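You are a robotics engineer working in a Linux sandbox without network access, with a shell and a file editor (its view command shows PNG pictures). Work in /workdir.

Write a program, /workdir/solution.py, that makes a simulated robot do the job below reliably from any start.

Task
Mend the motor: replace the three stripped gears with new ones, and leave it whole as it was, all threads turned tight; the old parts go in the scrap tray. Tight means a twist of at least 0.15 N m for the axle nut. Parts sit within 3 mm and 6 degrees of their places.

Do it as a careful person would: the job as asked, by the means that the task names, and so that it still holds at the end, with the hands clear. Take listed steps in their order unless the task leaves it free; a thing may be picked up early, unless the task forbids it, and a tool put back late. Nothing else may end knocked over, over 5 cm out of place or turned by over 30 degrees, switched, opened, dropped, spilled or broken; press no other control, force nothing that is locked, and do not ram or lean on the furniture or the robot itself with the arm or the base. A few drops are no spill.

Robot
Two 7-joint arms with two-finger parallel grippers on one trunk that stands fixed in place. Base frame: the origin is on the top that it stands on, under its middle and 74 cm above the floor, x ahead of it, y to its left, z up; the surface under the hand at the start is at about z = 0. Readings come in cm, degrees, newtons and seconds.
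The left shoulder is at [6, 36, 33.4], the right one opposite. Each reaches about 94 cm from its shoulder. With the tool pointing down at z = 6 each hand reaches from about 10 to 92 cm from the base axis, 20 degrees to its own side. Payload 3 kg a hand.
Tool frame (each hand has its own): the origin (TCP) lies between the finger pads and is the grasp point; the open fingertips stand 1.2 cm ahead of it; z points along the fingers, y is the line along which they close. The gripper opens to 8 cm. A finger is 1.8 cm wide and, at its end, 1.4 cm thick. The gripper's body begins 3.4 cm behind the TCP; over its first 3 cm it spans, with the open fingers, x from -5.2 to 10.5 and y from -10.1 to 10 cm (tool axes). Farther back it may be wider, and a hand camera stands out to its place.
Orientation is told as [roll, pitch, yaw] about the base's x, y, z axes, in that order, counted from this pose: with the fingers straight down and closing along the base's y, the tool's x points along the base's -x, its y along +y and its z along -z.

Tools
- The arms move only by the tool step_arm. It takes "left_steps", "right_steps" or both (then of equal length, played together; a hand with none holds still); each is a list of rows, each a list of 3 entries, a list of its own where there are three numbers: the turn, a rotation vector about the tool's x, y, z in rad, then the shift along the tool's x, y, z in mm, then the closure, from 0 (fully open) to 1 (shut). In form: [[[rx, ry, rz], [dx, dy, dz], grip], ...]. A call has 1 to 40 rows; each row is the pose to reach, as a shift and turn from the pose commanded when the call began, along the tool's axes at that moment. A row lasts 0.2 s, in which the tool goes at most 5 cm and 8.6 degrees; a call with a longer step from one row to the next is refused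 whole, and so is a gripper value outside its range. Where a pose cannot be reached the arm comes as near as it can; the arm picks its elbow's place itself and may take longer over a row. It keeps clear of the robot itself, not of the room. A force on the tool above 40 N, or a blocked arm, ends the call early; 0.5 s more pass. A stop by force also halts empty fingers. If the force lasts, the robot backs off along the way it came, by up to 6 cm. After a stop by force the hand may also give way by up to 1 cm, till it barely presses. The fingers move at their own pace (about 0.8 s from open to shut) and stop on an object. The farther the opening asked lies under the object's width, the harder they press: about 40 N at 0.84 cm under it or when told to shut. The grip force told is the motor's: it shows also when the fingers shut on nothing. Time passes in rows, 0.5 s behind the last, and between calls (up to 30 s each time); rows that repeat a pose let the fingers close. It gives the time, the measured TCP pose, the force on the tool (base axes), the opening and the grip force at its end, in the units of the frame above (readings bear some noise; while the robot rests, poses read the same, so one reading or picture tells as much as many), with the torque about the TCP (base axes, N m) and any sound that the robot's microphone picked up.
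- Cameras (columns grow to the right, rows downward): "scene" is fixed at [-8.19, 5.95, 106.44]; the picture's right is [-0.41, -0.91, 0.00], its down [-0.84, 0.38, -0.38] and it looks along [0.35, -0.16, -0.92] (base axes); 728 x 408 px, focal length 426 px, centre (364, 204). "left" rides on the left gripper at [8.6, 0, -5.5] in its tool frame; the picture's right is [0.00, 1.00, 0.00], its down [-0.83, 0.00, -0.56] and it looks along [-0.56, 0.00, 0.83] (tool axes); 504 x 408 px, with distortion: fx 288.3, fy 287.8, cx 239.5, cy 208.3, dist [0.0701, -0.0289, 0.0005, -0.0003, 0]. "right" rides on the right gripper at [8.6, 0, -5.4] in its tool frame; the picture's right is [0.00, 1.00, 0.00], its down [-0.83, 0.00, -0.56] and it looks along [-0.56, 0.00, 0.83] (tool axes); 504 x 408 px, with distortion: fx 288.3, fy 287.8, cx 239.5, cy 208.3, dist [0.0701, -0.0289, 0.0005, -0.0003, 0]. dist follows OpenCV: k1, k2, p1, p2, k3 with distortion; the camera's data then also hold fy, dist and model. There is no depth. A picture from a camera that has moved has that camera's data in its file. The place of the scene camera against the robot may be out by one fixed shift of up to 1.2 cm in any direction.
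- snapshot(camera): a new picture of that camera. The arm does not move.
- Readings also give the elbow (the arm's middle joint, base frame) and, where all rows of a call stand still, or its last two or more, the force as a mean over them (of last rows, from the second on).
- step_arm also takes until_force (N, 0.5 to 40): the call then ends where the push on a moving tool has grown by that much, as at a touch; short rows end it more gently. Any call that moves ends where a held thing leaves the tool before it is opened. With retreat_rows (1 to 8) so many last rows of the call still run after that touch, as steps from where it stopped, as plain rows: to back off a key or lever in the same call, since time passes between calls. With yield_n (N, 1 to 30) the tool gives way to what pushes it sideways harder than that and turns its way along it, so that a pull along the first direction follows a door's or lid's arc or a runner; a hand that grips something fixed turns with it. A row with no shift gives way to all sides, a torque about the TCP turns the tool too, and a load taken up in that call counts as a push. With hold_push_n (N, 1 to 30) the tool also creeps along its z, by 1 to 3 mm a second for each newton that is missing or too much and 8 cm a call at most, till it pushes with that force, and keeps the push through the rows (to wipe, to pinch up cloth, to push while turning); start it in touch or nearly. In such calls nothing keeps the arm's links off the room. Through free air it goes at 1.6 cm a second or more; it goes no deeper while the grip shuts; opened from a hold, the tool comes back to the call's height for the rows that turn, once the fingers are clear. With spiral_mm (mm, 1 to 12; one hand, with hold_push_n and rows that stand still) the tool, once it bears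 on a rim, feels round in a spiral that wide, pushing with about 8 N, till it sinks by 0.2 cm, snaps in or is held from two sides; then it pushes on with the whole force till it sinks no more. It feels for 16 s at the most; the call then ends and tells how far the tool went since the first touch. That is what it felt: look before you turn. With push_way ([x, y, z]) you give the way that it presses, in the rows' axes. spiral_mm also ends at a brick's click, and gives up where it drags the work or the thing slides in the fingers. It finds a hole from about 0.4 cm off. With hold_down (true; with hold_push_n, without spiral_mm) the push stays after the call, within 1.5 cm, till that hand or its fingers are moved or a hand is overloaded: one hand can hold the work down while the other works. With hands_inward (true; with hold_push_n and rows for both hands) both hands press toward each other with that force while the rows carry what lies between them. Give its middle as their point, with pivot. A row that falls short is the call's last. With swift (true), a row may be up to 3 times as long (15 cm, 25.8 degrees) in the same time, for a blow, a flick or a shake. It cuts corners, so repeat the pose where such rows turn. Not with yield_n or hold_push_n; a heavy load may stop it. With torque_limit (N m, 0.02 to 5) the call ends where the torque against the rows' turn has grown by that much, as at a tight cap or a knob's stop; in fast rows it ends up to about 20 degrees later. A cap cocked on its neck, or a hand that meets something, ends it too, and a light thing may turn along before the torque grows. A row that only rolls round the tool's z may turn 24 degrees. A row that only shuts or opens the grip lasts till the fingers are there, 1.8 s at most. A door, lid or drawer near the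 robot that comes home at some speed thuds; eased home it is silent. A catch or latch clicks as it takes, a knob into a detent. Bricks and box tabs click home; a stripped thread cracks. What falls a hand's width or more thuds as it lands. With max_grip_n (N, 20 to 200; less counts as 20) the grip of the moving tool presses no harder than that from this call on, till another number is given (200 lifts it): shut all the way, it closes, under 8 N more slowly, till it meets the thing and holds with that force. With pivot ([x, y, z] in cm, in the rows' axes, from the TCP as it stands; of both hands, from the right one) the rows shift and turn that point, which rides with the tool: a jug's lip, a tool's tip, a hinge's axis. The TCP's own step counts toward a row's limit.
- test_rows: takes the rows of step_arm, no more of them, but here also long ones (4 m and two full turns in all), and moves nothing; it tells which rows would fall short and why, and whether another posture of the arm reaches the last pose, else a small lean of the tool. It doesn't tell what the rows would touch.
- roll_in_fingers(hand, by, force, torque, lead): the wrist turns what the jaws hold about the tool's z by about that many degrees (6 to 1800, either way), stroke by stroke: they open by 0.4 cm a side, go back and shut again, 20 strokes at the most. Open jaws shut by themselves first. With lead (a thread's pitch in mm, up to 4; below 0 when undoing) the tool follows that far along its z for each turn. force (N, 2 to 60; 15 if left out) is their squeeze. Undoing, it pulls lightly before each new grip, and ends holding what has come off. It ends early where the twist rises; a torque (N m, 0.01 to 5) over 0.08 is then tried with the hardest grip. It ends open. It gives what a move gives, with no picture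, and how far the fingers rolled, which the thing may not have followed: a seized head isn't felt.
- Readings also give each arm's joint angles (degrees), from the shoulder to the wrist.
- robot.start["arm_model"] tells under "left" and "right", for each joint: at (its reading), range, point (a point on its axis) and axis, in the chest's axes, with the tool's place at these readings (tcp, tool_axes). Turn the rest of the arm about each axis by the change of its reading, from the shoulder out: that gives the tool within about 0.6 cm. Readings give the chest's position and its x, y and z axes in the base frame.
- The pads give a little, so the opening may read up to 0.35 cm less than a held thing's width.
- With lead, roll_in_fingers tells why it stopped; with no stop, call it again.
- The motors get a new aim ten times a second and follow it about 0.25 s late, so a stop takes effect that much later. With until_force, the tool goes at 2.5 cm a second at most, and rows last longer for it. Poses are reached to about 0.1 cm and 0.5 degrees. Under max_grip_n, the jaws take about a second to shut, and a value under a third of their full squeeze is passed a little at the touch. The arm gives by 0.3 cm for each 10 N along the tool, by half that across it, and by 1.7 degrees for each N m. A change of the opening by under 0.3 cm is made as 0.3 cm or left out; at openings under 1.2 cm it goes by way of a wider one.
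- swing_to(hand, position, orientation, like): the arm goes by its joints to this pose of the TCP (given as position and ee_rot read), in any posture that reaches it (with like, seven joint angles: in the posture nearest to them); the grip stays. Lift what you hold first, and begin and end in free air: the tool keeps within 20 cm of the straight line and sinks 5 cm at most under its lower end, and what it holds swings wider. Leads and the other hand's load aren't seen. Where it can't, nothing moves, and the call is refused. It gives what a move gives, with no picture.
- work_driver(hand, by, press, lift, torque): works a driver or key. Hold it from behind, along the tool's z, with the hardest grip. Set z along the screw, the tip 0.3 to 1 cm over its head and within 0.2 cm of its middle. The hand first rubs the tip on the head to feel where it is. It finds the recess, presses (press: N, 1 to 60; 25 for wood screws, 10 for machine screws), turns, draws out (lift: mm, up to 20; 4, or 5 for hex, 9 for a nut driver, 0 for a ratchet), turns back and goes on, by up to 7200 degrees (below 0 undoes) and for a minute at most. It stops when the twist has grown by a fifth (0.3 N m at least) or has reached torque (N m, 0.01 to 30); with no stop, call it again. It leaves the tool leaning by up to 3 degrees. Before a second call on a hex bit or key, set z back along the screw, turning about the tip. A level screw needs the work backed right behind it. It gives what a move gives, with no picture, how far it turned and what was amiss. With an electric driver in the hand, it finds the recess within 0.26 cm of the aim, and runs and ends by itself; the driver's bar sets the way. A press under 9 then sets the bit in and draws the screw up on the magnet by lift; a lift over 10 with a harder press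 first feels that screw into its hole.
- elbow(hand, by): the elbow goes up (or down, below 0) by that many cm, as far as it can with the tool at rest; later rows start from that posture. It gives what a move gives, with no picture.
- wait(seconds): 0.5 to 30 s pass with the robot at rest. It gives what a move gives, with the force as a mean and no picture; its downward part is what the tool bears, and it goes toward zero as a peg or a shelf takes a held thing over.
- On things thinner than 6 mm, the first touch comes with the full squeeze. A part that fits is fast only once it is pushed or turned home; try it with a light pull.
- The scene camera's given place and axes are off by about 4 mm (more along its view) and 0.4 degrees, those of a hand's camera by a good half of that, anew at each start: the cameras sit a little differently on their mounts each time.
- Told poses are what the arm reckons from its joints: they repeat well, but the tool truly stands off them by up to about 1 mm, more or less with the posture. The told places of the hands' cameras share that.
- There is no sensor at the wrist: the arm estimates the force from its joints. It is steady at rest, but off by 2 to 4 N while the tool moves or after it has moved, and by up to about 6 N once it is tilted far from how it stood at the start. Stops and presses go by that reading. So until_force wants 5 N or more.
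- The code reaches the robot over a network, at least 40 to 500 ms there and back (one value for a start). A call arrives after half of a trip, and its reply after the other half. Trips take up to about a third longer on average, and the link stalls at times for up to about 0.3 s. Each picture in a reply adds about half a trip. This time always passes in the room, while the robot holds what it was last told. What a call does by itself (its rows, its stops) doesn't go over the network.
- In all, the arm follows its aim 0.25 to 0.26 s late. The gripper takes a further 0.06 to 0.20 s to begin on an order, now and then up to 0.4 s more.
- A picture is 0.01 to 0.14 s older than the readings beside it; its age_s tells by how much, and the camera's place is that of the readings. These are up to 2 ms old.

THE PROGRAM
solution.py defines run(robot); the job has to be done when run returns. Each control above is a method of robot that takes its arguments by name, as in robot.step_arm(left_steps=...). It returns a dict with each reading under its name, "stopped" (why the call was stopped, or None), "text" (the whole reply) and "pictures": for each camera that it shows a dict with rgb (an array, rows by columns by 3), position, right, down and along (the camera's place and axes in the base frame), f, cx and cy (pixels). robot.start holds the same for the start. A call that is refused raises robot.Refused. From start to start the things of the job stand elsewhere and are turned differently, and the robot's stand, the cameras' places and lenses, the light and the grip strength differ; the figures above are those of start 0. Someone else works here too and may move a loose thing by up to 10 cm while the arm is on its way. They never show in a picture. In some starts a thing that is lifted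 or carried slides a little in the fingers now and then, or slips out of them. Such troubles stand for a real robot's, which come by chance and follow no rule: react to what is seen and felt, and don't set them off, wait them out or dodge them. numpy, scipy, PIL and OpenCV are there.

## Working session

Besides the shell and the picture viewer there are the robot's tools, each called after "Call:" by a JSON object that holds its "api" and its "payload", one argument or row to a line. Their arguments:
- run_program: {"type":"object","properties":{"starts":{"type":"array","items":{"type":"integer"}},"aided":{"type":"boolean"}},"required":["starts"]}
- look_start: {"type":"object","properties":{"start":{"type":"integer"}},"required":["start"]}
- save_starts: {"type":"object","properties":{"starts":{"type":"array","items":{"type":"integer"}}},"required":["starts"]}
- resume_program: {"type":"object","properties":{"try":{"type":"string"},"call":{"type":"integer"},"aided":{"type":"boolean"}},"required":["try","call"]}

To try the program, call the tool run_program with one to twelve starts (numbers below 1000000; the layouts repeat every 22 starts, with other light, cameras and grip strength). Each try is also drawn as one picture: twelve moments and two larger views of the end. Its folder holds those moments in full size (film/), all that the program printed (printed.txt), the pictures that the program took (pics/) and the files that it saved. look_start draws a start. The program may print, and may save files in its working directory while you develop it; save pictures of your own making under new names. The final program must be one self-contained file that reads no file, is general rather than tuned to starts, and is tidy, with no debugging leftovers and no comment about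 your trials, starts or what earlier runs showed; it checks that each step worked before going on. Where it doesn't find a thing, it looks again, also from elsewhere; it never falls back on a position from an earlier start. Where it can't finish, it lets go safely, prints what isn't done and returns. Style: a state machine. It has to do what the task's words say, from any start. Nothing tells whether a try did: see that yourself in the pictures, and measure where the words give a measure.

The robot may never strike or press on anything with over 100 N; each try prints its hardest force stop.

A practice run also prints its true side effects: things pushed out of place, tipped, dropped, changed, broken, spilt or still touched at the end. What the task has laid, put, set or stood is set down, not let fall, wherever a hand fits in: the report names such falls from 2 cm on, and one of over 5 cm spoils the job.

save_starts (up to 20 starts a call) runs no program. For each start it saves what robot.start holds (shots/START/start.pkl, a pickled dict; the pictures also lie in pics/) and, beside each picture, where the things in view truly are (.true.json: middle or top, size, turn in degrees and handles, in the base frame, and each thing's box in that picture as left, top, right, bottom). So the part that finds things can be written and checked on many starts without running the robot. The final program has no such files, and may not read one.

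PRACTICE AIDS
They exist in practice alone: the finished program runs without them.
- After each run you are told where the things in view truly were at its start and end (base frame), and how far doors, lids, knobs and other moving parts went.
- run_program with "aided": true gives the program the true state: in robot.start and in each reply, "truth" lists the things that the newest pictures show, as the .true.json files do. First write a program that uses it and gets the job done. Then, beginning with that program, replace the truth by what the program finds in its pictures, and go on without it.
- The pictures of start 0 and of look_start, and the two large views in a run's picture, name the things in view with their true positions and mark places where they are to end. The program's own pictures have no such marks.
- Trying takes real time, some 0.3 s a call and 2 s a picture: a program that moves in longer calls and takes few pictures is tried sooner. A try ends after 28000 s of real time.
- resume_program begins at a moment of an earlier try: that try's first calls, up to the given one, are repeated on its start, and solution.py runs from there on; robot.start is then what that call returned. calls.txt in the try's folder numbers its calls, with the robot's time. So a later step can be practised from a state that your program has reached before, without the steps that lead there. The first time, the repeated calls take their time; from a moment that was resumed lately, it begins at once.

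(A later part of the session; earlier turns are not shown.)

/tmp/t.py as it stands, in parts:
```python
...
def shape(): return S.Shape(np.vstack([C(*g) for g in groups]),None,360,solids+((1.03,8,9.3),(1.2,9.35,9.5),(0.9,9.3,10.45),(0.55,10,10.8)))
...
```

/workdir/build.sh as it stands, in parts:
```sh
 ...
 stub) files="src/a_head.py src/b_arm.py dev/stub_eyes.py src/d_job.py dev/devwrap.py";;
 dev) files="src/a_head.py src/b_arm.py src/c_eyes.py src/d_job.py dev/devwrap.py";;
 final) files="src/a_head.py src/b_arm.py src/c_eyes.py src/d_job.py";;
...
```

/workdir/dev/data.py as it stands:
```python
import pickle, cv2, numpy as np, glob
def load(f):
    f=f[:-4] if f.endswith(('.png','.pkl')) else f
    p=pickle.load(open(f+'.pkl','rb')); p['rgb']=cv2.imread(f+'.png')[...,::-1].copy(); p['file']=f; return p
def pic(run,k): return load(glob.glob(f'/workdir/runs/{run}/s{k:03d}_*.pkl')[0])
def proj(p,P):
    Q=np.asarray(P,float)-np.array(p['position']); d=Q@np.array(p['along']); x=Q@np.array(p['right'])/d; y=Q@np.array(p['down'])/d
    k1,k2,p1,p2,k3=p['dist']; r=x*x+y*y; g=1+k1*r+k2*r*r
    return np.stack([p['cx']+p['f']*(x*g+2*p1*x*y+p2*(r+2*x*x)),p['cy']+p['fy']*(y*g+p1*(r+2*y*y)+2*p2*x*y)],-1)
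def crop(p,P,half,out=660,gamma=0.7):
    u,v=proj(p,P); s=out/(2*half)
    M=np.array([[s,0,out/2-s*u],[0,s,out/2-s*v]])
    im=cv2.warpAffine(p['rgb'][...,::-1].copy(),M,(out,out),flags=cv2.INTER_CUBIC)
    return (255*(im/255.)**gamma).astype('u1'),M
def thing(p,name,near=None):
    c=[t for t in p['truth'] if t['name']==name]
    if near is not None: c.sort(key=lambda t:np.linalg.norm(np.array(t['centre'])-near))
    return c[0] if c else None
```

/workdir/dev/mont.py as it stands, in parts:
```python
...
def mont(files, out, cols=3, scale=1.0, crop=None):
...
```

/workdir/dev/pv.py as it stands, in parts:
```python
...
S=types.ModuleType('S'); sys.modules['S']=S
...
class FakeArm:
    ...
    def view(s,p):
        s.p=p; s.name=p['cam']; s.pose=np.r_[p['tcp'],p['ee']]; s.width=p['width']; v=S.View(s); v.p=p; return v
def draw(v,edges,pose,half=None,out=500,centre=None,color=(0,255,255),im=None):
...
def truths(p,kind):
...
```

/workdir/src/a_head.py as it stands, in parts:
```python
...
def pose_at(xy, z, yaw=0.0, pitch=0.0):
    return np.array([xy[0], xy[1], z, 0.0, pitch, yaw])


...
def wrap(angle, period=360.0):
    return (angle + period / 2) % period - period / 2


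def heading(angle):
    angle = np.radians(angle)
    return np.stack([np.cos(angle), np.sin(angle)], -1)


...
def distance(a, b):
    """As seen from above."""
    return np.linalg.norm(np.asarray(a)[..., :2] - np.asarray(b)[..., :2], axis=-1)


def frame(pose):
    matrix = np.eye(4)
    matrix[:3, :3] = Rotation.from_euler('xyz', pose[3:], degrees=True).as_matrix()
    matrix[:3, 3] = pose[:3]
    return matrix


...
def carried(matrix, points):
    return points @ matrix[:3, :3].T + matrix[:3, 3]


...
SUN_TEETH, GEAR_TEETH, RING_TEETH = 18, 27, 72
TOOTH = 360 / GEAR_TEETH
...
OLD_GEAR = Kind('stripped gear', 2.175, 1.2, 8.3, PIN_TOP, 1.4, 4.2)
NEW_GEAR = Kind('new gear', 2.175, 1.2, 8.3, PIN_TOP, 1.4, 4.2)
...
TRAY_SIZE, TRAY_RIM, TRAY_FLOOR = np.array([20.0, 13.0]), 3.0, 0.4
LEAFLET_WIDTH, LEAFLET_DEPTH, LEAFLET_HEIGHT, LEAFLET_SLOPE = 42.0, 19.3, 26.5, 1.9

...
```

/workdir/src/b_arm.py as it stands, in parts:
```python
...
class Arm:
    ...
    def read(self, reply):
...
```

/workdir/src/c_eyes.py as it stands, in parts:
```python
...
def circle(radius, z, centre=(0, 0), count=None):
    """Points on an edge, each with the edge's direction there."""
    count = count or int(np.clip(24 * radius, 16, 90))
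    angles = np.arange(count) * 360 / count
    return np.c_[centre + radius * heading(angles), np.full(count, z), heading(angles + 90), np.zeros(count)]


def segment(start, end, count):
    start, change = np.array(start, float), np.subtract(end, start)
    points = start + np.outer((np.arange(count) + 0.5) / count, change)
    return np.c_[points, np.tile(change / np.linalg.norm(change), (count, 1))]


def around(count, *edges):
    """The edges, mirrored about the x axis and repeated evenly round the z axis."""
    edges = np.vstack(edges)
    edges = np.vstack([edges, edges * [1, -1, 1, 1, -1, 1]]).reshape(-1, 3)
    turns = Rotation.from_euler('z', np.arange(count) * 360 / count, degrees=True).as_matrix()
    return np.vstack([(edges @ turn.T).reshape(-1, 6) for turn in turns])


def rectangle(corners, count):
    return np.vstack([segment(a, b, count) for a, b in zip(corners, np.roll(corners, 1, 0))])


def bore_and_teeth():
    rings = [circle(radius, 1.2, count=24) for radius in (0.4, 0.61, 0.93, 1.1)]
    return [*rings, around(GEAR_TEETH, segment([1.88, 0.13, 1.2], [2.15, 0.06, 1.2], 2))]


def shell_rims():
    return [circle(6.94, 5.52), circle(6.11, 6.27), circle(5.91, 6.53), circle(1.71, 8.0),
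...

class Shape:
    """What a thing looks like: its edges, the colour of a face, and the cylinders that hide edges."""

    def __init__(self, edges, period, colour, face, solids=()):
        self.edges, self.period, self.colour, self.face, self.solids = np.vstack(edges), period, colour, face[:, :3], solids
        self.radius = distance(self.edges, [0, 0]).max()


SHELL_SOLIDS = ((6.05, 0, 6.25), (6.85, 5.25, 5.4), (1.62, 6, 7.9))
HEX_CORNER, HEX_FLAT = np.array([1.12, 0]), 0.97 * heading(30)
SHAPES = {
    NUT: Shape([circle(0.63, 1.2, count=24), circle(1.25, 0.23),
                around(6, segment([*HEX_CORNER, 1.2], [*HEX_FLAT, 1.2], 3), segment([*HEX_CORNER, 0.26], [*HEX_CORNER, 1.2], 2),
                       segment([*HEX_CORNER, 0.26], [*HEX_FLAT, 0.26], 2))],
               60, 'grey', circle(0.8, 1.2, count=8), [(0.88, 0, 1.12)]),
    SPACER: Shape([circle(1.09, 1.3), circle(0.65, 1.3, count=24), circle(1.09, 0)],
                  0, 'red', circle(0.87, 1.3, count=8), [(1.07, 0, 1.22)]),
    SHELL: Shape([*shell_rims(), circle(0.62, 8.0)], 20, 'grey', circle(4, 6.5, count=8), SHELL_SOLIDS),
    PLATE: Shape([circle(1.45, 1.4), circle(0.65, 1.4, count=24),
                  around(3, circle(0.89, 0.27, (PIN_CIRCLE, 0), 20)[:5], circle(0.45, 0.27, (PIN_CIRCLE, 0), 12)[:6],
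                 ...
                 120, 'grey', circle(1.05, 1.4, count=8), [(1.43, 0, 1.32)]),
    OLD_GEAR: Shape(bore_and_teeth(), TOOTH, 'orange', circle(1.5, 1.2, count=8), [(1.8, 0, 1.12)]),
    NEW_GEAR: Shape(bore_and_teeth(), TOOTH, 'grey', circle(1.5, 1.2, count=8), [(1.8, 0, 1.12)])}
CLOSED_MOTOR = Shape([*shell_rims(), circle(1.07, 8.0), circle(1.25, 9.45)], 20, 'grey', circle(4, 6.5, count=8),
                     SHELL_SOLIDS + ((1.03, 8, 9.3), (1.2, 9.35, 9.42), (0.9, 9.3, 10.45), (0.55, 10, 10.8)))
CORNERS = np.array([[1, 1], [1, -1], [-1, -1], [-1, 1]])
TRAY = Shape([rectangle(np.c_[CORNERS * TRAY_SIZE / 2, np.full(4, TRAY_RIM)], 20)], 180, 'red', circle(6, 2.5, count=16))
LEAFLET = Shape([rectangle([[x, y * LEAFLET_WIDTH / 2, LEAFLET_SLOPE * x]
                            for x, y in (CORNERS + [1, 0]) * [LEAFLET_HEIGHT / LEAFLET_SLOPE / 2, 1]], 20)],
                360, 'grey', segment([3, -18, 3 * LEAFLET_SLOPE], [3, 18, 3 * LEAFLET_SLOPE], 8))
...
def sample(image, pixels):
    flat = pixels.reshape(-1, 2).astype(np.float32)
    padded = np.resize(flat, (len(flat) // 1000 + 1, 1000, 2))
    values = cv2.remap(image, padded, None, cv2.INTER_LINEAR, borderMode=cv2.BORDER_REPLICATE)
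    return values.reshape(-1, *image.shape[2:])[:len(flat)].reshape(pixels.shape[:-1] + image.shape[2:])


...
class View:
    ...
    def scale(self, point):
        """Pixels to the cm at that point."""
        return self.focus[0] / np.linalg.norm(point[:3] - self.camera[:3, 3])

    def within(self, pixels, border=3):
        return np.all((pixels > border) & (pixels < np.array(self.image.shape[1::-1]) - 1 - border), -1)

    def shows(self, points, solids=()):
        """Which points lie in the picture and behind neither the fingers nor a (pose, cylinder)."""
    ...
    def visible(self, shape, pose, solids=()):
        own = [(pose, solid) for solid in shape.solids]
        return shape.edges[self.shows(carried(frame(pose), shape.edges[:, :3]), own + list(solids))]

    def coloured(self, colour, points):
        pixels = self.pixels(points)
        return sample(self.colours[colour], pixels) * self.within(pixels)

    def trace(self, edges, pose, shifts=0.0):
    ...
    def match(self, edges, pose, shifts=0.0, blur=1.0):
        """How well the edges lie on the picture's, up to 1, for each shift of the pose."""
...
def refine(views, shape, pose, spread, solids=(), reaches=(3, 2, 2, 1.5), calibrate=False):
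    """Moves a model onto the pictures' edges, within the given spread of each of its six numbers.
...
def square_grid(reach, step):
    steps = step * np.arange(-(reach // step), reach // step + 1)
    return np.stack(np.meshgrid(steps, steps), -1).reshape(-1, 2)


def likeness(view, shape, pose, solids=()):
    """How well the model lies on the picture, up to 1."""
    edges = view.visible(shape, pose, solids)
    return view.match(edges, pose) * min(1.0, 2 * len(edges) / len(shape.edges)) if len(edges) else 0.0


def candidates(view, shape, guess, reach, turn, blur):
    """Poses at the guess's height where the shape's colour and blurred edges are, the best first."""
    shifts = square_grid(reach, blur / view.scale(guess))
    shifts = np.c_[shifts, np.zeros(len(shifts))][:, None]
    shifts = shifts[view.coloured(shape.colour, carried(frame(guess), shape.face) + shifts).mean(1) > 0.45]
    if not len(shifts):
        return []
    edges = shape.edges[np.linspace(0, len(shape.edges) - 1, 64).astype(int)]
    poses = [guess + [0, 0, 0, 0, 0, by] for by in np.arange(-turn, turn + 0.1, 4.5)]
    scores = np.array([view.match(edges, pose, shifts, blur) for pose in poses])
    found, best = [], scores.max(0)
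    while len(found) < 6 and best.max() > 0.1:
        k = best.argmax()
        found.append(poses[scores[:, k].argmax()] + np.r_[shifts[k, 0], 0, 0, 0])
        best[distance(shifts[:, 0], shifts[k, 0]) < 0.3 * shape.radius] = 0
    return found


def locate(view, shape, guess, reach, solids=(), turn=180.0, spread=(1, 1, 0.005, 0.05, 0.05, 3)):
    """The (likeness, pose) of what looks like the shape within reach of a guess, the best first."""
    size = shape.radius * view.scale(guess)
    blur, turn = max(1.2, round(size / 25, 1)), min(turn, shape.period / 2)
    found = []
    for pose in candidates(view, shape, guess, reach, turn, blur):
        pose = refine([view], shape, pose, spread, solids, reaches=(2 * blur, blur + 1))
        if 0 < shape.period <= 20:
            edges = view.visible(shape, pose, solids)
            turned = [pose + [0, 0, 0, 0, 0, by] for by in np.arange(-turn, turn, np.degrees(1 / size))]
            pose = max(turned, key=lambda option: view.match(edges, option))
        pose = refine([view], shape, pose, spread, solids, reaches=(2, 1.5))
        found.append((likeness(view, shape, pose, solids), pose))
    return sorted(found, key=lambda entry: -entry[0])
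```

View /workdir/v/a.png

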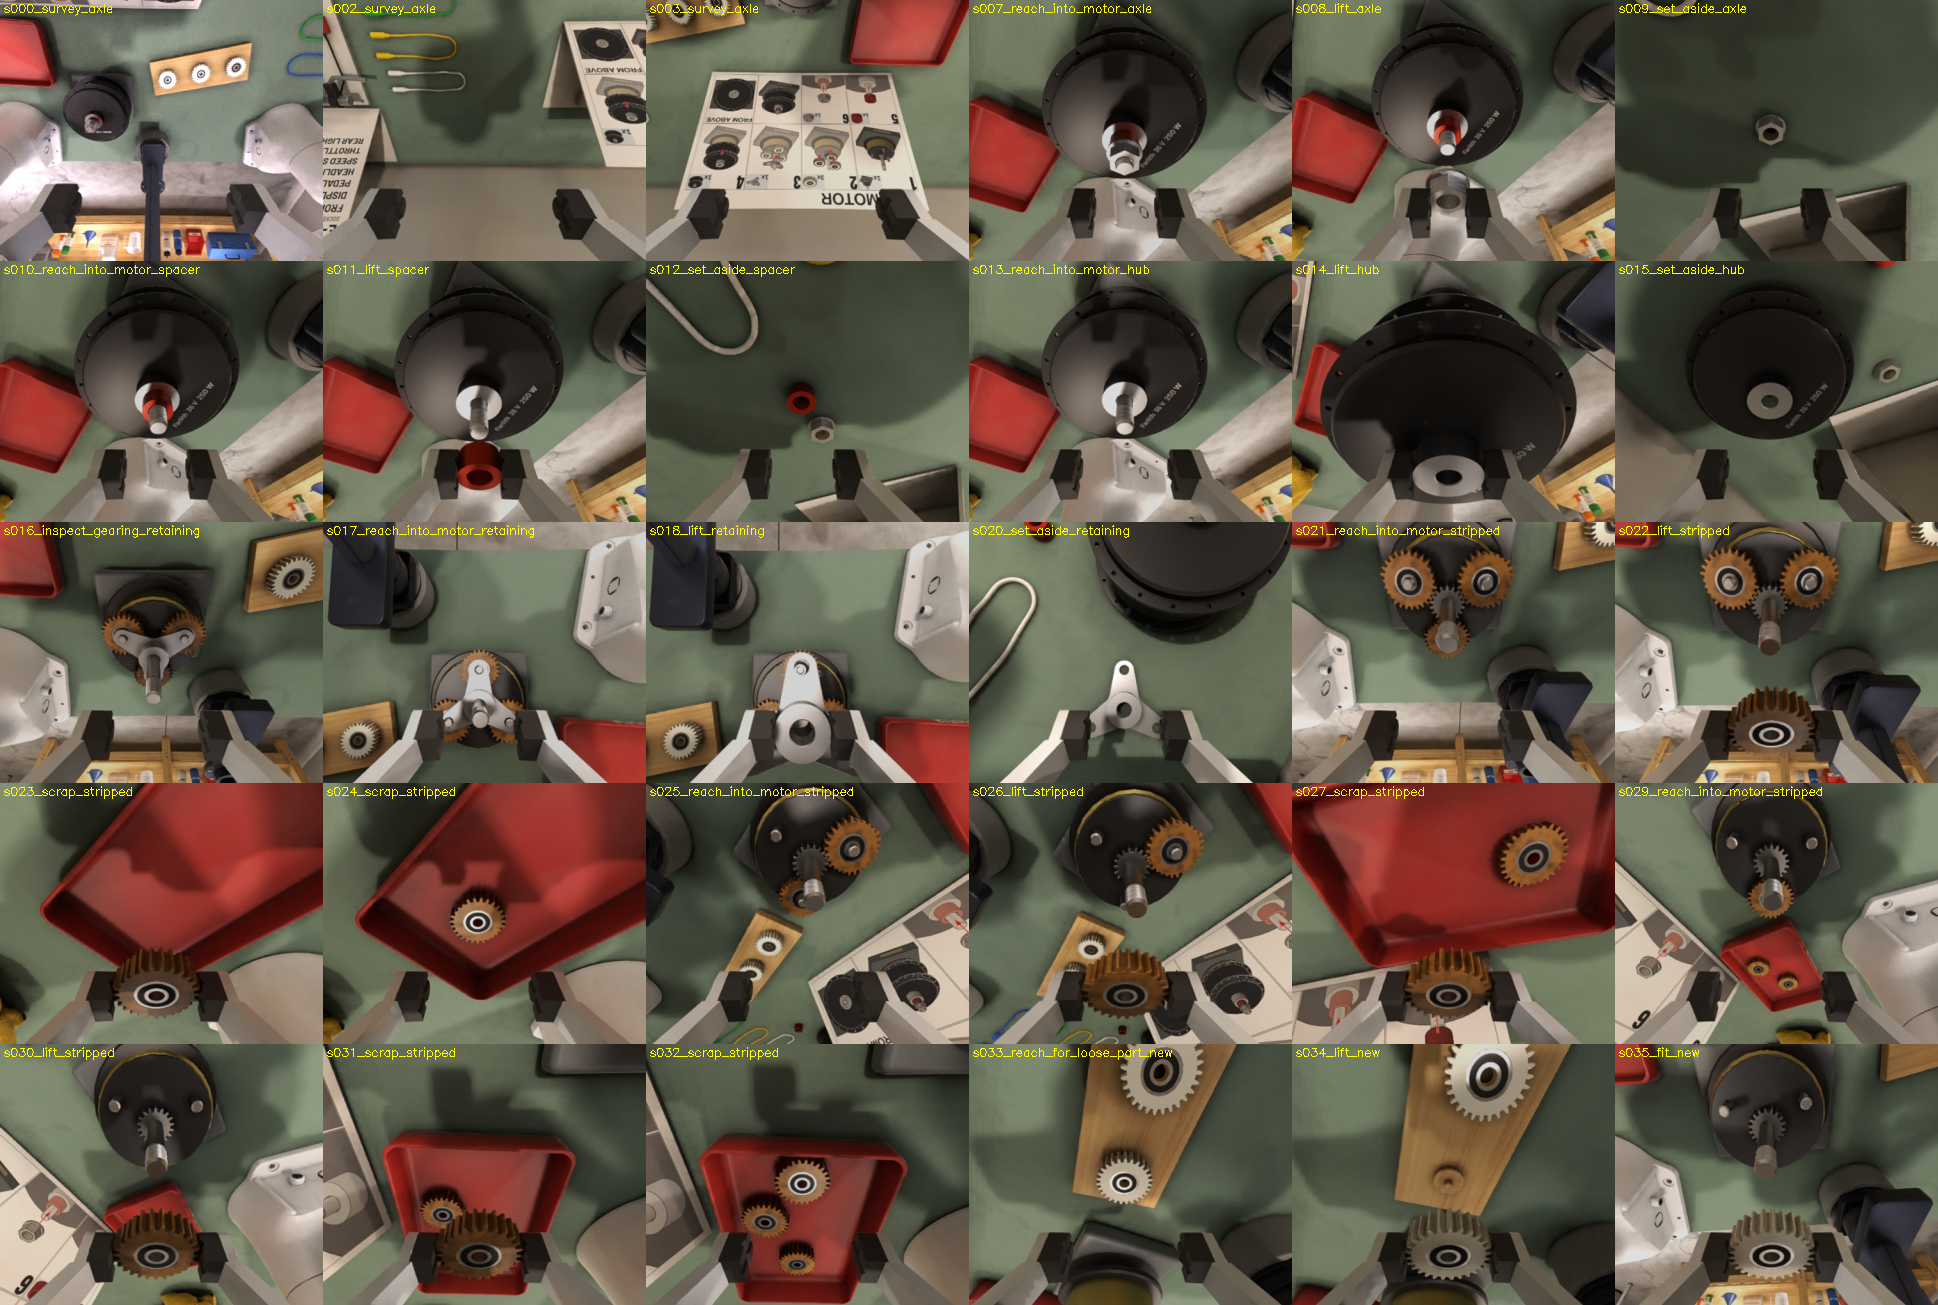

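```bash
cd /workdir && python - <<'E'
s=open('src/c_eyes.py').read()
s=s.replace('''def bore_and_teeth():
    rings = [circle(radius, 1.2, count=24) for radius in (0.4, 0.61, 0.93, 1.1)]
    return [*rings, around(GEAR_TEETH, segment([1.88, 0.13, 1.2], [2.15, 0.06, 1.2], 2))]


''','')
a=s.index('class Shape'); b=s.index('SHELL_SOLIDS = ')
s=s[:a]+'''class Shape:
    """What a thing looks like: its edges, the colour of a face, the cylinders that hide edges,
    and its rough outline where that differs from the edges."""

    def __init__(self, edges, period, colour, face, solids=(), rough=None):
        self.edges, self.period, self.solids = np.vstack(edges), period, solids
        self.colour, self.face = colour, face[:, :3]
        self.radius = distance(self.edges, [0, 0]).max()
        self.rough = Shape(rough, 0, colour, face, solids) if rough else self


def gear_shape(colour):
    bearing_rings = [circle(radius, 1.2, count=24) for radius in (0.4, 0.61, 0.93, 1.1)]
    teeth = around(GEAR_TEETH, segment([1.88, 0.13, 1.2], [2.15, 0.06, 1.2], 2))
    return Shape([*bearing_rings, teeth], TOOTH, colour, circle(1.5, 1.2, count=8), [(1.8, 0, 1.12)],
                 rough=[circle(1.98, 1.2, count=32), circle(1.02, 1.2, count=32)])


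'''+s[b:]
a=s.index('    OLD_GEAR: Shape('); b=s.index('CLOSED_MOTOR =')
s=s[:a]+"    OLD_GEAR: gear_shape('orange'),\n    NEW_GEAR: gear_shape('grey')}\n"+s[b:]
a=s.index('def candidates')
s=s[:a]+'''def candidates(view, shape, guess, reach, turn, blur):
    """Poses at the guess's height where the shape's colour and blurred edges are, the best first."""
    shifts = square_grid(reach, blur / view.scale(guess))
    shifts = np.c_[shifts, np.zeros(len(shifts))][:, None]
    shifts = shifts[view.coloured(shape.colour, carried(frame(guess), shape.face) + shifts).mean(1) > 0.45]
    if not len(shifts):
        return []
    edges = shape.edges[np.linspace(0, len(shape.edges) - 1, 64).astype(int)]
    turn = min(turn, shape.period / 2)
    poses = [guess + [0, 0, 0, 0, 0, by] for by in np.arange(-turn, turn + 0.1, 4.5)]
    scores = np.array([view.match(edges, pose, shifts, blur) for pose in poses])
    found, best = [], scores.max(0)
    while len(found) < 8 and best.max() > max(0.1, 0.5 * scores.max()):
        k = best.argmax()
        found.append(poses[scores[:, k].argmax()] + np.r_[shifts[k, 0], 0, 0, 0])
        best[distance(shifts[:, 0], shifts[k, 0]) < 0.3 * shape.radius] = 0
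    return found


def locate(view, shape, guess, reach, solids=(), turn=180.0, spread=(1, 1, 0.005, 0.05, 0.05, 3)):
    """The (likeness, pose) of what looks like the shape within reach of a guess, the best first."""
    size = shape.radius * view.scale(guess)
    blur = max(1.2, round(size / 25, 1))
    found = []
    for pose in candidates(view, shape.rough, guess, reach, turn, blur):
        pose = refine([view], shape.rough, pose, spread, solids, reaches=(2 * blur, blur + 1))
        fine = shape if view.scale(pose) > 10 else shape.rough
        if 0 < fine.period <= 20:
            edges = view.visible(fine, pose, solids)
            turns = np.arange(-fine.period / 2, fine.period / 2, np.degrees(1 / size))
            pose = max((pose + [0, 0, 0, 0, 0, by] for by in turns), key=lambda option: view.match(edges, option))
        pose = refine([view], fine, pose, spread, solids, reaches=(2, 1.5))
        found.append((likeness(view, fine, pose, solids), pose))
    return sorted(found, key=lambda entry: -entry[0])
'''
open('src/c_eyes.py','w').write(s)
E
cat > dev/t1.py <<'E'
import sys,time; sys.path.insert(0,'dev')
from pv import *
ims=[]
for run in sorted(glob.glob('runs/022_*')):
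    run=run[5:]; a=FakeArm(); t=time.time(); TR=sum((pic(run,k)['truth'] for k in range(7)),[])
    v=a.view(pic(run,0)); T=truths(v.p,S.SHELL)[0]
    f=S.locate(v,S.CLOSED_MOTOR,S.pose_at([22,0],5),28); m=f[0][1]; o=f"{run[-3:]} motor {[round(float(x[0]),2) for x in f[:2]]} {(m-T)[:2]}"
    a=FakeArm(); v=a.view(pic(run,1)); 
    f=S.locate(v,S.TRAY,S.pose_at(m[:2]+[8,0],0),35); tr=[t for t in TR if 'scrap' in t['name']][0]; c=tr.get('top') or tr['centre']
    o+=f" tray {[round(float(x[0]),2) for x in f[:2]]} {f[0][1][:2]-c[:2]} {S.wrap(f[0][1][5]-tr['yaw'],180):.1f}"; ims.append(draw(v,S.TRAY.edges,f[0][1],out=300))
    f=S.locate(v,S.SHAPES[S.NEW_GEAR],S.pose_at(m[:2]+[8,0],2.3),38); G=truths({'truth':TR},S.NEW_GEAR)
    o+=f" gears {[(round(float(x[0]),2),round(float(min(S.distance(x[1],g) for g in G)),1)) for x in f[:5]]}"
    v=a.view(pic(run,3)); L=thing(v.p,'hub motor leaflet'); L=S.pose_at(np.array(L['centre'][:2])-9.65*S.heading(L['yaw']+90),0,L['yaw']+90)
    f=S.locate(v,S.LEAFLET,S.pose_at(m[:2]+[20,0],0),12,turn=25); o+=f" leaf {[round(float(x[0]),2) for x in f[:2]]} {(f[0][1]-L)[[0,1,5]]}"; ims.append(draw(v,S.LEAFLET.edges,f[0][1],out=300))
    print(o,round(time.time()-t,1))
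mont(ims,'v/a.png',6)
E
python dev/t1.py
```

```text
100 motor [0.48, 0.24] [0.23 0.47] tray [0.87, 0.54] [0.25 0.31] -0.3 gears [(0.95, 0.6), (0.95, 0.6), (0.95, 0.6), (0.94, 0.6), (0.94, 0.6)] leaf [0.74, 0.27] [-0.21  0.   -0.24] 5.1
101 motor [0.57, 0.22] [ 0.17 -0.16] tray [0.86, 0.43] [0.15 0.31] 0.3 gears [(0.94, 0.4), (0.94, 0.4), (0.89, 0.4), (0.89, 0.5), (0.37, 1.3)] leaf [0.61, 0.26] [ 0.23  0.47 -0.22] 4.5
102 motor [0.57, 0.24] [0.06 0.2 ] tray [0.84, 0.34] [0.31 0.19] -0.1 gears [(0.89, 0.2), (0.89, 0.2), (0.89, 0.2), (0.88, 0.2), (0.86, 0.3)] leaf [0.67, 0.28] [ 0.35  0.08 -0.3 ] 4.3
103 motor [0.48, 0.26] [-0.25 -0.03] tray [0.83, 0.42] [ 0.   -0.88] 0.9 gears [(0.94, 0.4), (0.94, 0.4), (0.93, 0.3), (0.93, 0.3), (0.93, 0.3)] leaf [0.8, 0.32] [ 0.47  0.18 -0.92] 3.5
104 motor [0.57, 0.21] [ 0.25 -0.64] tray [0.89, 0.38] [ 0.3  -0.42] -0.1 gears [(0.94, 0.8), (0.94, 0.8), (0.94, 1.0), (0.94, 1.0), (0.92, 0.7)] leaf [0.66, 0.26] [-0.07  1.04 -0.15] 3.5
105 motor [0.57, 0.2] [ 0.14 -0.1 ] tray [0.88, 0.43] [0.14 0.11] -0.2 gears [(0.95, 0.2), (0.93, 0.1), (0.93, 0.2), (0.55, 0.3), (0.43, 21.5)] leaf [0.74, 0.28] [-0.33 -0.04 -0.36] 4.1
106 motor [0.6, 0.23] [-0.42  0.24] tray [0.86, 0.38] [-0.52  0.33] -0.0 gears [(0.92, 0.3), (0.92, 0.3), (0.92, 0.3), (0.92, 0.3), (0.91, 0.4)] leaf [0.7, 0.28] [ 0.29  0.08 -0.09] 3.8
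107 motor [0.56, 0.24] [-0.11  0.11] tray [0.87, 0.38] [0.18 0.06] 0.6 gears [(0.93, 0.1), (0.92, 0.2), (0.9, 0.2), (0.59, 0.5), (0.56, 0.4)] leaf [0.72, 0.25] [-0.08 -0.1  -0.45] 3.9
108 motor [0.57, 0.22] [-0.31  0.2 ] tray [0.84, 0.35] [ 0.08 -0.4 ] -1.5 gears [(0.94, 0.5), (0.94, 0.5), (0.93, 0.6), (0.93, 0.5), (0.91, 0.4)] leaf [0.63, 0.31] [ 0.81  0.31 -1.47] 3.8
109 motor [0.6, 0.21] [-0.17 -0.1 ] tray [0.87, 0.4] [-0.14 -0.08] -0.1 gears [(0.93, 0.2), (0.91, 0.3), (0.86, 0.3), (0.83, 0.2), (0.55, 0.4)] leaf [0.74, 0.27] [ 0.48  0.12 -0.65] 3.4
118 motor [0.52, 0.19] [0.03 0.19] tray [0.66, 0.58] [ 0.19 -2.43] 2.7 gears [(0.94, 0.3), (0.94, 0.3), (0.94, 0.3), (0.93, 0.3), (0.93, 0.3)] leaf [0.69, 0.23] [-0.13  0.03 -0.38] 3.3
120 motor [0.57, 0.24] [ 0.33 -0.23] tray [0.91, 0.4] [ 0.67 -0.19] 0.2 gears [(0.95, 0.5), (0.94, 0.6), (0.94, 0.6), (0.47, 1.2), (0.45, 0.3)] leaf [0.68, 0.28] [-0.09  0.22 -0.32] 4.3
```

```bash
cd /workdir && python - <<'E'
s=open('src/c_eyes.py').read()
s=s.replace('''    return sorted(found, key=lambda entry: -entry[0])
''','''    found.sort(key=lambda entry: -entry[0])
    return [(score, pose) for k, (score, pose) in enumerate(found)
            if all(distance(pose, better) > shape.radius for _, better in found[:k])]
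''')
open('src/c_eyes.py','w').write(s)
E
python dev/t1.py | cut -c1-3,38-175
```

```text
10087] [0.25 0.31] -0.3 gears [(0.95, 0.6), (0.94, 0.6), (0.93, 0.6), (0.51, 22.4)] leaf [0.74] [-0.21  0.   -0.24] 4.8
1010.86] [0.15 0.31] 0.3 gears [(0.94, 0.4), (0.89, 0.4), (0.89, 0.5)] leaf [0.61] [ 0.23  0.47 -0.22] 3.8
10284] [0.31 0.19] -0.1 gears [(0.89, 0.2), (0.88, 0.2), (0.86, 0.3), (0.5, 22.1)] leaf [0.67] [ 0.35  0.08 -0.3 ] 3.5
1030.83] [ 0.   -0.88] 0.9 gears [(0.94, 0.4), (0.93, 0.3), (0.93, 0.3), (0.5, 21.9)] leaf [0.8] [ 0.47  0.18 -0.92] 3.5
1040.89] [ 0.3  -0.42] -0.1 gears [(0.94, 0.8), (0.94, 1.0), (0.92, 0.7)] leaf [0.66] [-0.07  1.04 -0.15] 3.3
1050.88] [0.14 0.11] -0.2 gears [(0.95, 0.2), (0.93, 0.1), (0.93, 0.2), (0.43, 21.5)] leaf [0.74] [-0.33 -0.04 -0.36] 3.4
106.86] [-0.52  0.33] -0.0 gears [(0.92, 0.3), (0.92, 0.3), (0.91, 0.4)] leaf [0.7] [ 0.29  0.08 -0.09] 3.5
1070.87] [0.18 0.06] 0.6 gears [(0.93, 0.1), (0.92, 0.2), (0.9, 0.2), (0.47, 22.0)] leaf [0.72] [-0.08 -0.1  -0.45] 3.4
1080.84] [ 0.08 -0.4 ] -1.5 gears [(0.94, 0.5), (0.93, 0.5), (0.91, 0.4), (0.46, 21.0)] leaf [0.63] [ 0.81  0.31 -1.47] 3.8
109.87] [-0.14 -0.08] -0.1 gears [(0.93, 0.2), (0.91, 0.3), (0.86, 0.3), (0.49, 20.4)] leaf [0.74] [ 0.48  0.12 -0.65] 3.9
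11866] [ 0.19 -2.43] 2.7 gears [(0.94, 0.3), (0.94, 0.3), (0.93, 0.3), (0.46, 21.4)] leaf [0.69] [-0.13  0.03 -0.38] 3.9
1200.91] [ 0.67 -0.19] 0.2 gears [(0.95, 0.5), (0.94, 0.6), (0.94, 0.6)] leaf [0.68] [-0.09  0.22 -0.32] 4.1
```

View /workdir/v/a.png

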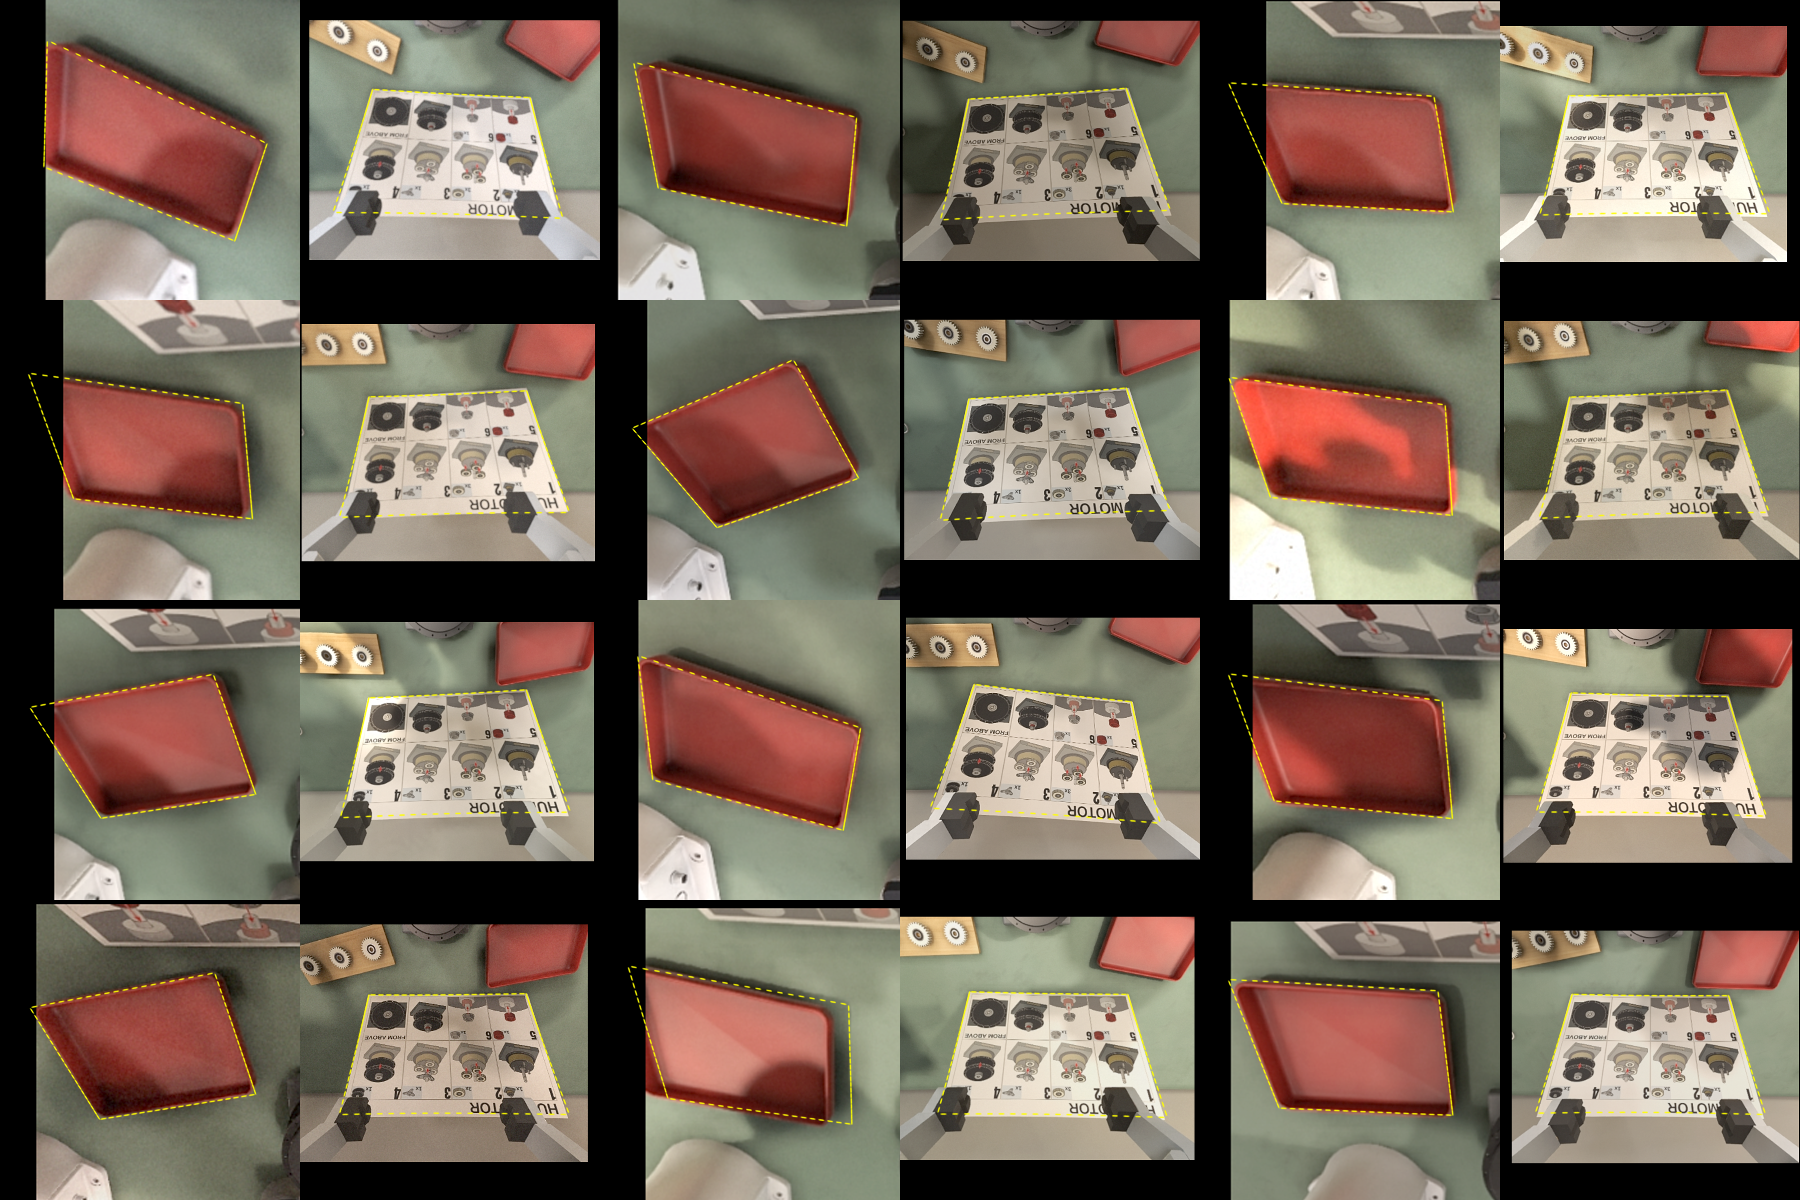

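```bash
cd /workdir && python - <<'E'
s=open('src/c_eyes.py').read()
s=s.replace('''        return sample(self.colours[colour], pixels) * self.within(pixels)
''','''        return np.where(self.within(pixels), sample(self.colours[colour], pixels), 0.4)
''')
s=s.replace("180, 'red', circle(6, 2.5, count=16))","180, 'red',\n             rectangle(np.c_[CORNERS * (TRAY_SIZE / 2 - 0.6), np.full(4, TRAY_RIM)], 4))")
s=s.replace('''    return view.match(edges, pose) * min(1.0, 2 * len(edges) / len(shape.edges)) if len(edges) else 0.0
''','''    face = carried(frame(pose), shape.face)
    face = face[view.shows(face, solids)]
    if not len(edges) or not len(face):
        return 0.0
    return view.match(edges, pose) * view.coloured(shape.colour, face).mean() * min(1.0, 2 * len(edges) / len(shape.edges))
''')
a=s.index('    shifts = shifts[view.coloured'); b=s.index('    found, best = [], scores.max(0)')
s=s[:a]+'''    edges = shape.edges[np.linspace(0, len(shape.edges) - 1, 64).astype(int)]
    turn = min(turn, shape.period / 2)
    poses = [guess + [0, 0, 0, 0, 0, by] for by in np.arange(-turn, turn + 0.1, 4.5)]
    shifts = shifts[view.coloured(shape.colour, carried(frame(guess), shape.face) + shifts).mean(1) > 0.45]
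    if not len(shifts):
        return []
    scores = np.array([view.match(edges, pose, shifts, blur)
                       * view.coloured(shape.colour, carried(frame(pose), shape.face) + shifts).mean(1) for pose in poses])
'''+s[b:]
open('src/c_eyes.py','w').write(s)
E
sed -i 's/LEAFLET_SLOPE = 42.0, 19.3, 26.5, 1.9/LEAFLET_SLOPE = 42.0, 19.3, 26.5, 1.75/' src/a_head.py
python dev/t1.py | cut -c1-175
cat > dev/t2.py <<'E'
import sys,time; sys.path.insert(0,'dev')
from pv import *
ARM={}
def arm(run):
    if run not in ARM:
        a=FakeArm(); vs=[a.view(pic(run,k)) for k in (4,5,6)]; T=truths(vs[0].p,S.SHELL)[0]
        a.motor=S.refine(vs,S.CLOSED_MOTOR,T,[1,1,.01,.01,.01,1],reaches=(6,4,3,2,2,1.5),calibrate=True); ARM[run]=a
    return ARM[run]
K={k.name:k for k in S.SHAPES}
if __name__=='__main__':
  for run in ['023_start120','023_start100','023_start101','023_start107']:
    a=arm(run)
    for f in sorted(glob.glob(f'runs/{run}/s*.pkl')):
        p=load(f)
        if p['state'] not in('set_aside','reach_for_loose_part'): continue
        k=K[p['part']]; v=a.view(p); TT=truths(p,k)
        if not TT: continue
        T=min(TT,key=lambda t:S.distance(t,p['tcp'])); t=time.time()
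        g=S.pose_at(T[:2]+[1.3,-2],0 if T[2]<1.5 else 2.3)
        r=S.locate(v,S.SHAPES[k],g,12); 
        if k is S.NUT: T[5]+=30
        print(run[-3:],f.split('/')[-1][:4],k.name[:6],[(round(float(s),2),round(float(S.distance(q,T)),1)) for s,q in r[:4]],(r[0][1]-T)[:2] if r else '',round(S.wrap(r[0][1][5]-T[5],S.SHAPES[k].period or 1),1) if r else '',round(time.time()-t,1))
E
python dev/t2.py
```

```text
100 motor [0.48] [0.23 0.47] tray [0.87] [0.25 0.31] -0.3 gears [(0.95, 0.6), (0.94, 0.6), (0.93, 0.6), (0.51, 22.4)] leaf [0.79] [-0.24 -0.16 -0.18] 6.2
101 motor [0.57] [ 0.17 -0.16] tray [0.39] [ 2.34 -0.36] -1.5 gears [(0.94, 0.4), (0.89, 0.4), (0.89, 0.5)] leaf [0.64] [0.11 0.8  0.08] 5.4
102 motor [0.57] [0.06 0.2 ] tray [0.32] [ 2.97 -0.57] -0.9 gears [(0.89, 0.2), (0.88, 0.2), (0.86, 0.3), (0.5, 22.1)] leaf [0.92] [ 0.1   0.03 -0.25] 5.2
103 motor [0.48] [-0.25 -0.03] tray [0.28] [ 2.72 -0.68] 10.9 gears [(0.94, 0.4), (0.93, 0.3), (0.93, 0.3), (0.5, 21.9)] leaf [0.82] [ 0.13 -0.14  0.35] 4.0
104 motor [0.57] [ 0.25 -0.64] tray [0.47] [1.65 0.08] 0.1 gears [(0.94, 0.8), (0.94, 1.0), (0.92, 0.7)] leaf [0.66] [-0.1   1.58 -0.24] 5.0
105 motor [0.57] [ 0.14 -0.1 ] tray [0.37] [ 2.98 -0.41] -4.9 gears [(0.95, 0.2), (0.93, 0.1), (0.93, 0.2)] leaf [0.76] [-0.33  0.33 -0.4 ] 4.1
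106 motor [0.6] [-0.42  0.24] tray [0.41] [2.57 4.41] -89.1 gears [(0.92, 0.3), (0.92, 0.3), (0.91, 0.4)] leaf [0.75] [ 0.27  0.33 -0.15] 4.5
107 motor [0.56] [-0.11  0.11] tray [0.49] [ 2.09 -0.58] 0.9 gears [(0.93, 0.1), (0.92, 0.2), (0.9, 0.2), (0.47, 22.0)] leaf [0.73] [-0.09 -0.41 -0.32] 4.1
108 motor [0.57] [-0.31  0.2 ] tray [0.28] [ 2.81 -0.14] 3.3 gears [(0.94, 0.5), (0.93, 0.5), (0.91, 0.4)] leaf [0.71] [ 0.58  0.31 -0.56] 4.2
109 motor [0.6] [-0.17 -0.1 ] tray [0.41] [2.99 3.81] -89.6 gears [(0.93, 0.2), (0.91, 0.3), (0.86, 0.3), (0.49, 20.4)] leaf [0.69] [ 0.46  0.45 -0.73] 4.0
118 motor [0.52] [0.03 0.19] tray [0.29] [ 2.16 -0.32] 0.8 gears [(0.94, 0.3), (0.94, 0.3), (0.93, 0.3), (0.46, 21.4)] leaf [0.86] [-0.38 -0.17  0.23] 3.7
120 motor [0.57] [ 0.33 -0.23] tray [0.49] [4.28 2.93] 89.7 gears [(0.95, 0.5), (0.94, 0.6), (0.94, 0.6)] leaf [0.66] [-0.36 -0.32  0.99] 5.1
120 s009 axle n [(0.81, 0.1)] [ 0.08 -0.07] 0.5 3.4
120 s012 spacer [(0.93, 0.1)] [ 0.08 -0.1 ] -0.0 0.3
120 s015 hub sh [(0.72, 0.1)] [ 0.07 -0.13] 0.4 0.4
120 s020 retain [(0.85, 0.1)] [ 0.02 -0.11] 0.3 1.4
120 s033 new ge [(0.94, 7.6), (0.53, 0.1), (0.13, 10.2), (0.09, 8.3)] [ 1.36 -7.48] 4.5 0.7
120 s037 new ge [(0.58, 0.1), (0.43, 7.5)] [ 0.05 -0.02] -1.8 0.6
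120 s041 new ge [(0.88, 0.1)] [ 0.07 -0.07] 0.4 0.4
120 s046 retain [(0.86, 0.1)] [ 0.02 -0.07] 0.3 1.5
120 s050 hub sh [(0.72, 0.1)] [ 0.08 -0.1 ] 0.4 0.4
120 s054 spacer [(0.93, 0.1)] [ 0.07 -0.11] -0.0 0.3
120 s058 axle n [(0.61, 0.1), (0.2, 6.2), (0.18, 4.6), (0.14, 6.4)] [ 0.06 -0.02] -0.3 7.9
100 s009 axle n [(0.45, 0.2), (0.0, 10.4), (0.0, 13.7), (0.0, 12.0)] [-0.1   0.21] -0.9 5.9
100 s012 spacer [(0.87, 0.1)] [-0.09  0.09] 0.0 0.2
100 s015 hub sh [(0.56, 0.2)] [-0.09  0.18] -0.4 0.4
100 s019 retain [(0.7, 0.1)] [-0.09  0.1 ] -0.4 2.1
101 s009 axle n [(0.59, 0.2)] [0.07 0.15] 0.6 4.8
101 s014 spacer [(0.84, 0.2)] [0.13 0.15] -0.0 0.2
107 s009 axle n [(0.7, 0.2)] [-0.19 -0.01] -0.2 3.8
107 s012 spacer [(0.9, 0.1)] [-0.1  -0.01] -0.0 0.2
107 s015 hub sh [(0.65, 0.1)] [-0.13  0.  ] -0.6 0.4
107 s019 retain [(0.81, 0.2)] [-0.14 -0.09] -0.3 2.0
```

```bash
cd /workdir && python - <<'E'
s=open('src/c_eyes.py').read()
s=s.replace("             rectangle(np.c_[CORNERS * (TRAY_SIZE / 2 - 0.6), np.full(4, TRAY_RIM)], 4))","             np.vstack([rectangle(np.c_[CORNERS * (TRAY_SIZE / 2 - 0.6), np.full(4, TRAY_RIM)], 4), circle(5.5, 3, count=8)]))")
open('src/c_eyes.py','w').write(s)
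E
python dev/t1.py | cut -c1-3,30-66
cat > dev/t3.py <<'E'
from t2 import *
ims=[]
for k in (33,37):
    v=arm('023_start120').view(pic('023_start120',k)); T=min(truths(v.p,S.NEW_GEAR),key=lambda t:S.distance(t,v.p['tcp'])); sh=S.SHAPES[S.NEW_GEAR]
    r=S.locate(v,sh,T,1); print(r,T); ims.append(draw(v,v.visible(sh,r[0][1]),r[0][1],out=408))
for run,k in (('023_start100',9),('023_start107',9),('023_start120',9),('023_start120',58),('022_start106',2),('022_start108',2)):
    v=FakeArm().view(pic(run,k)); im=v.p['rgb'][...,::-1].copy(); im[::2,::2][v.colours['table'][::2,::2]>0]=(0,255,0); ims.append(im)
mont(ims,'v/a.png',4,0.9)
E
python dev/t3.py
```

```text
100tray [0.87] [0.25 0.31] -0.3 gears [(
101] tray [0.86] [0.15 0.31] 0.3 gears [
102tray [0.82] [ 0.18 -0.41] -1.4 gears 
103] tray [0.83] [ 0.   -0.88] 0.9 gears
104] tray [0.89] [ 0.3  -0.42] -0.1 gear
105] tray [0.88] [0.14 0.11] -0.2 gears 
106 tray [0.86] [-0.52  0.33] -0.0 gears
107] tray [0.87] [0.18 0.06] 0.6 gears [
108] tray [0.84] [ 0.08 -0.4 ] -1.5 gear
109 tray [0.87] [-0.14 -0.08] -0.1 gears
118tray [0.8] [-0.2  -0.58] 0.1 gears [(
120] tray [0.91] [ 0.67 -0.19] 0.2 gears
[(np.float64(0.5026712208318851), array([ 20.61,  -3.2 ,   2.3 ,  -0.  ,  -0.  , -76.59]))] [ 20.5  -3.2   2.3   0.    0.  -80. ]
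[(np.float64(0.479281391172925), array([ 21.79, -10.69,   2.3 ,   0.  ,  -0.  , -51.81]))] [ 21.8 -10.6   2.3   0.    0.  -49. ]
```

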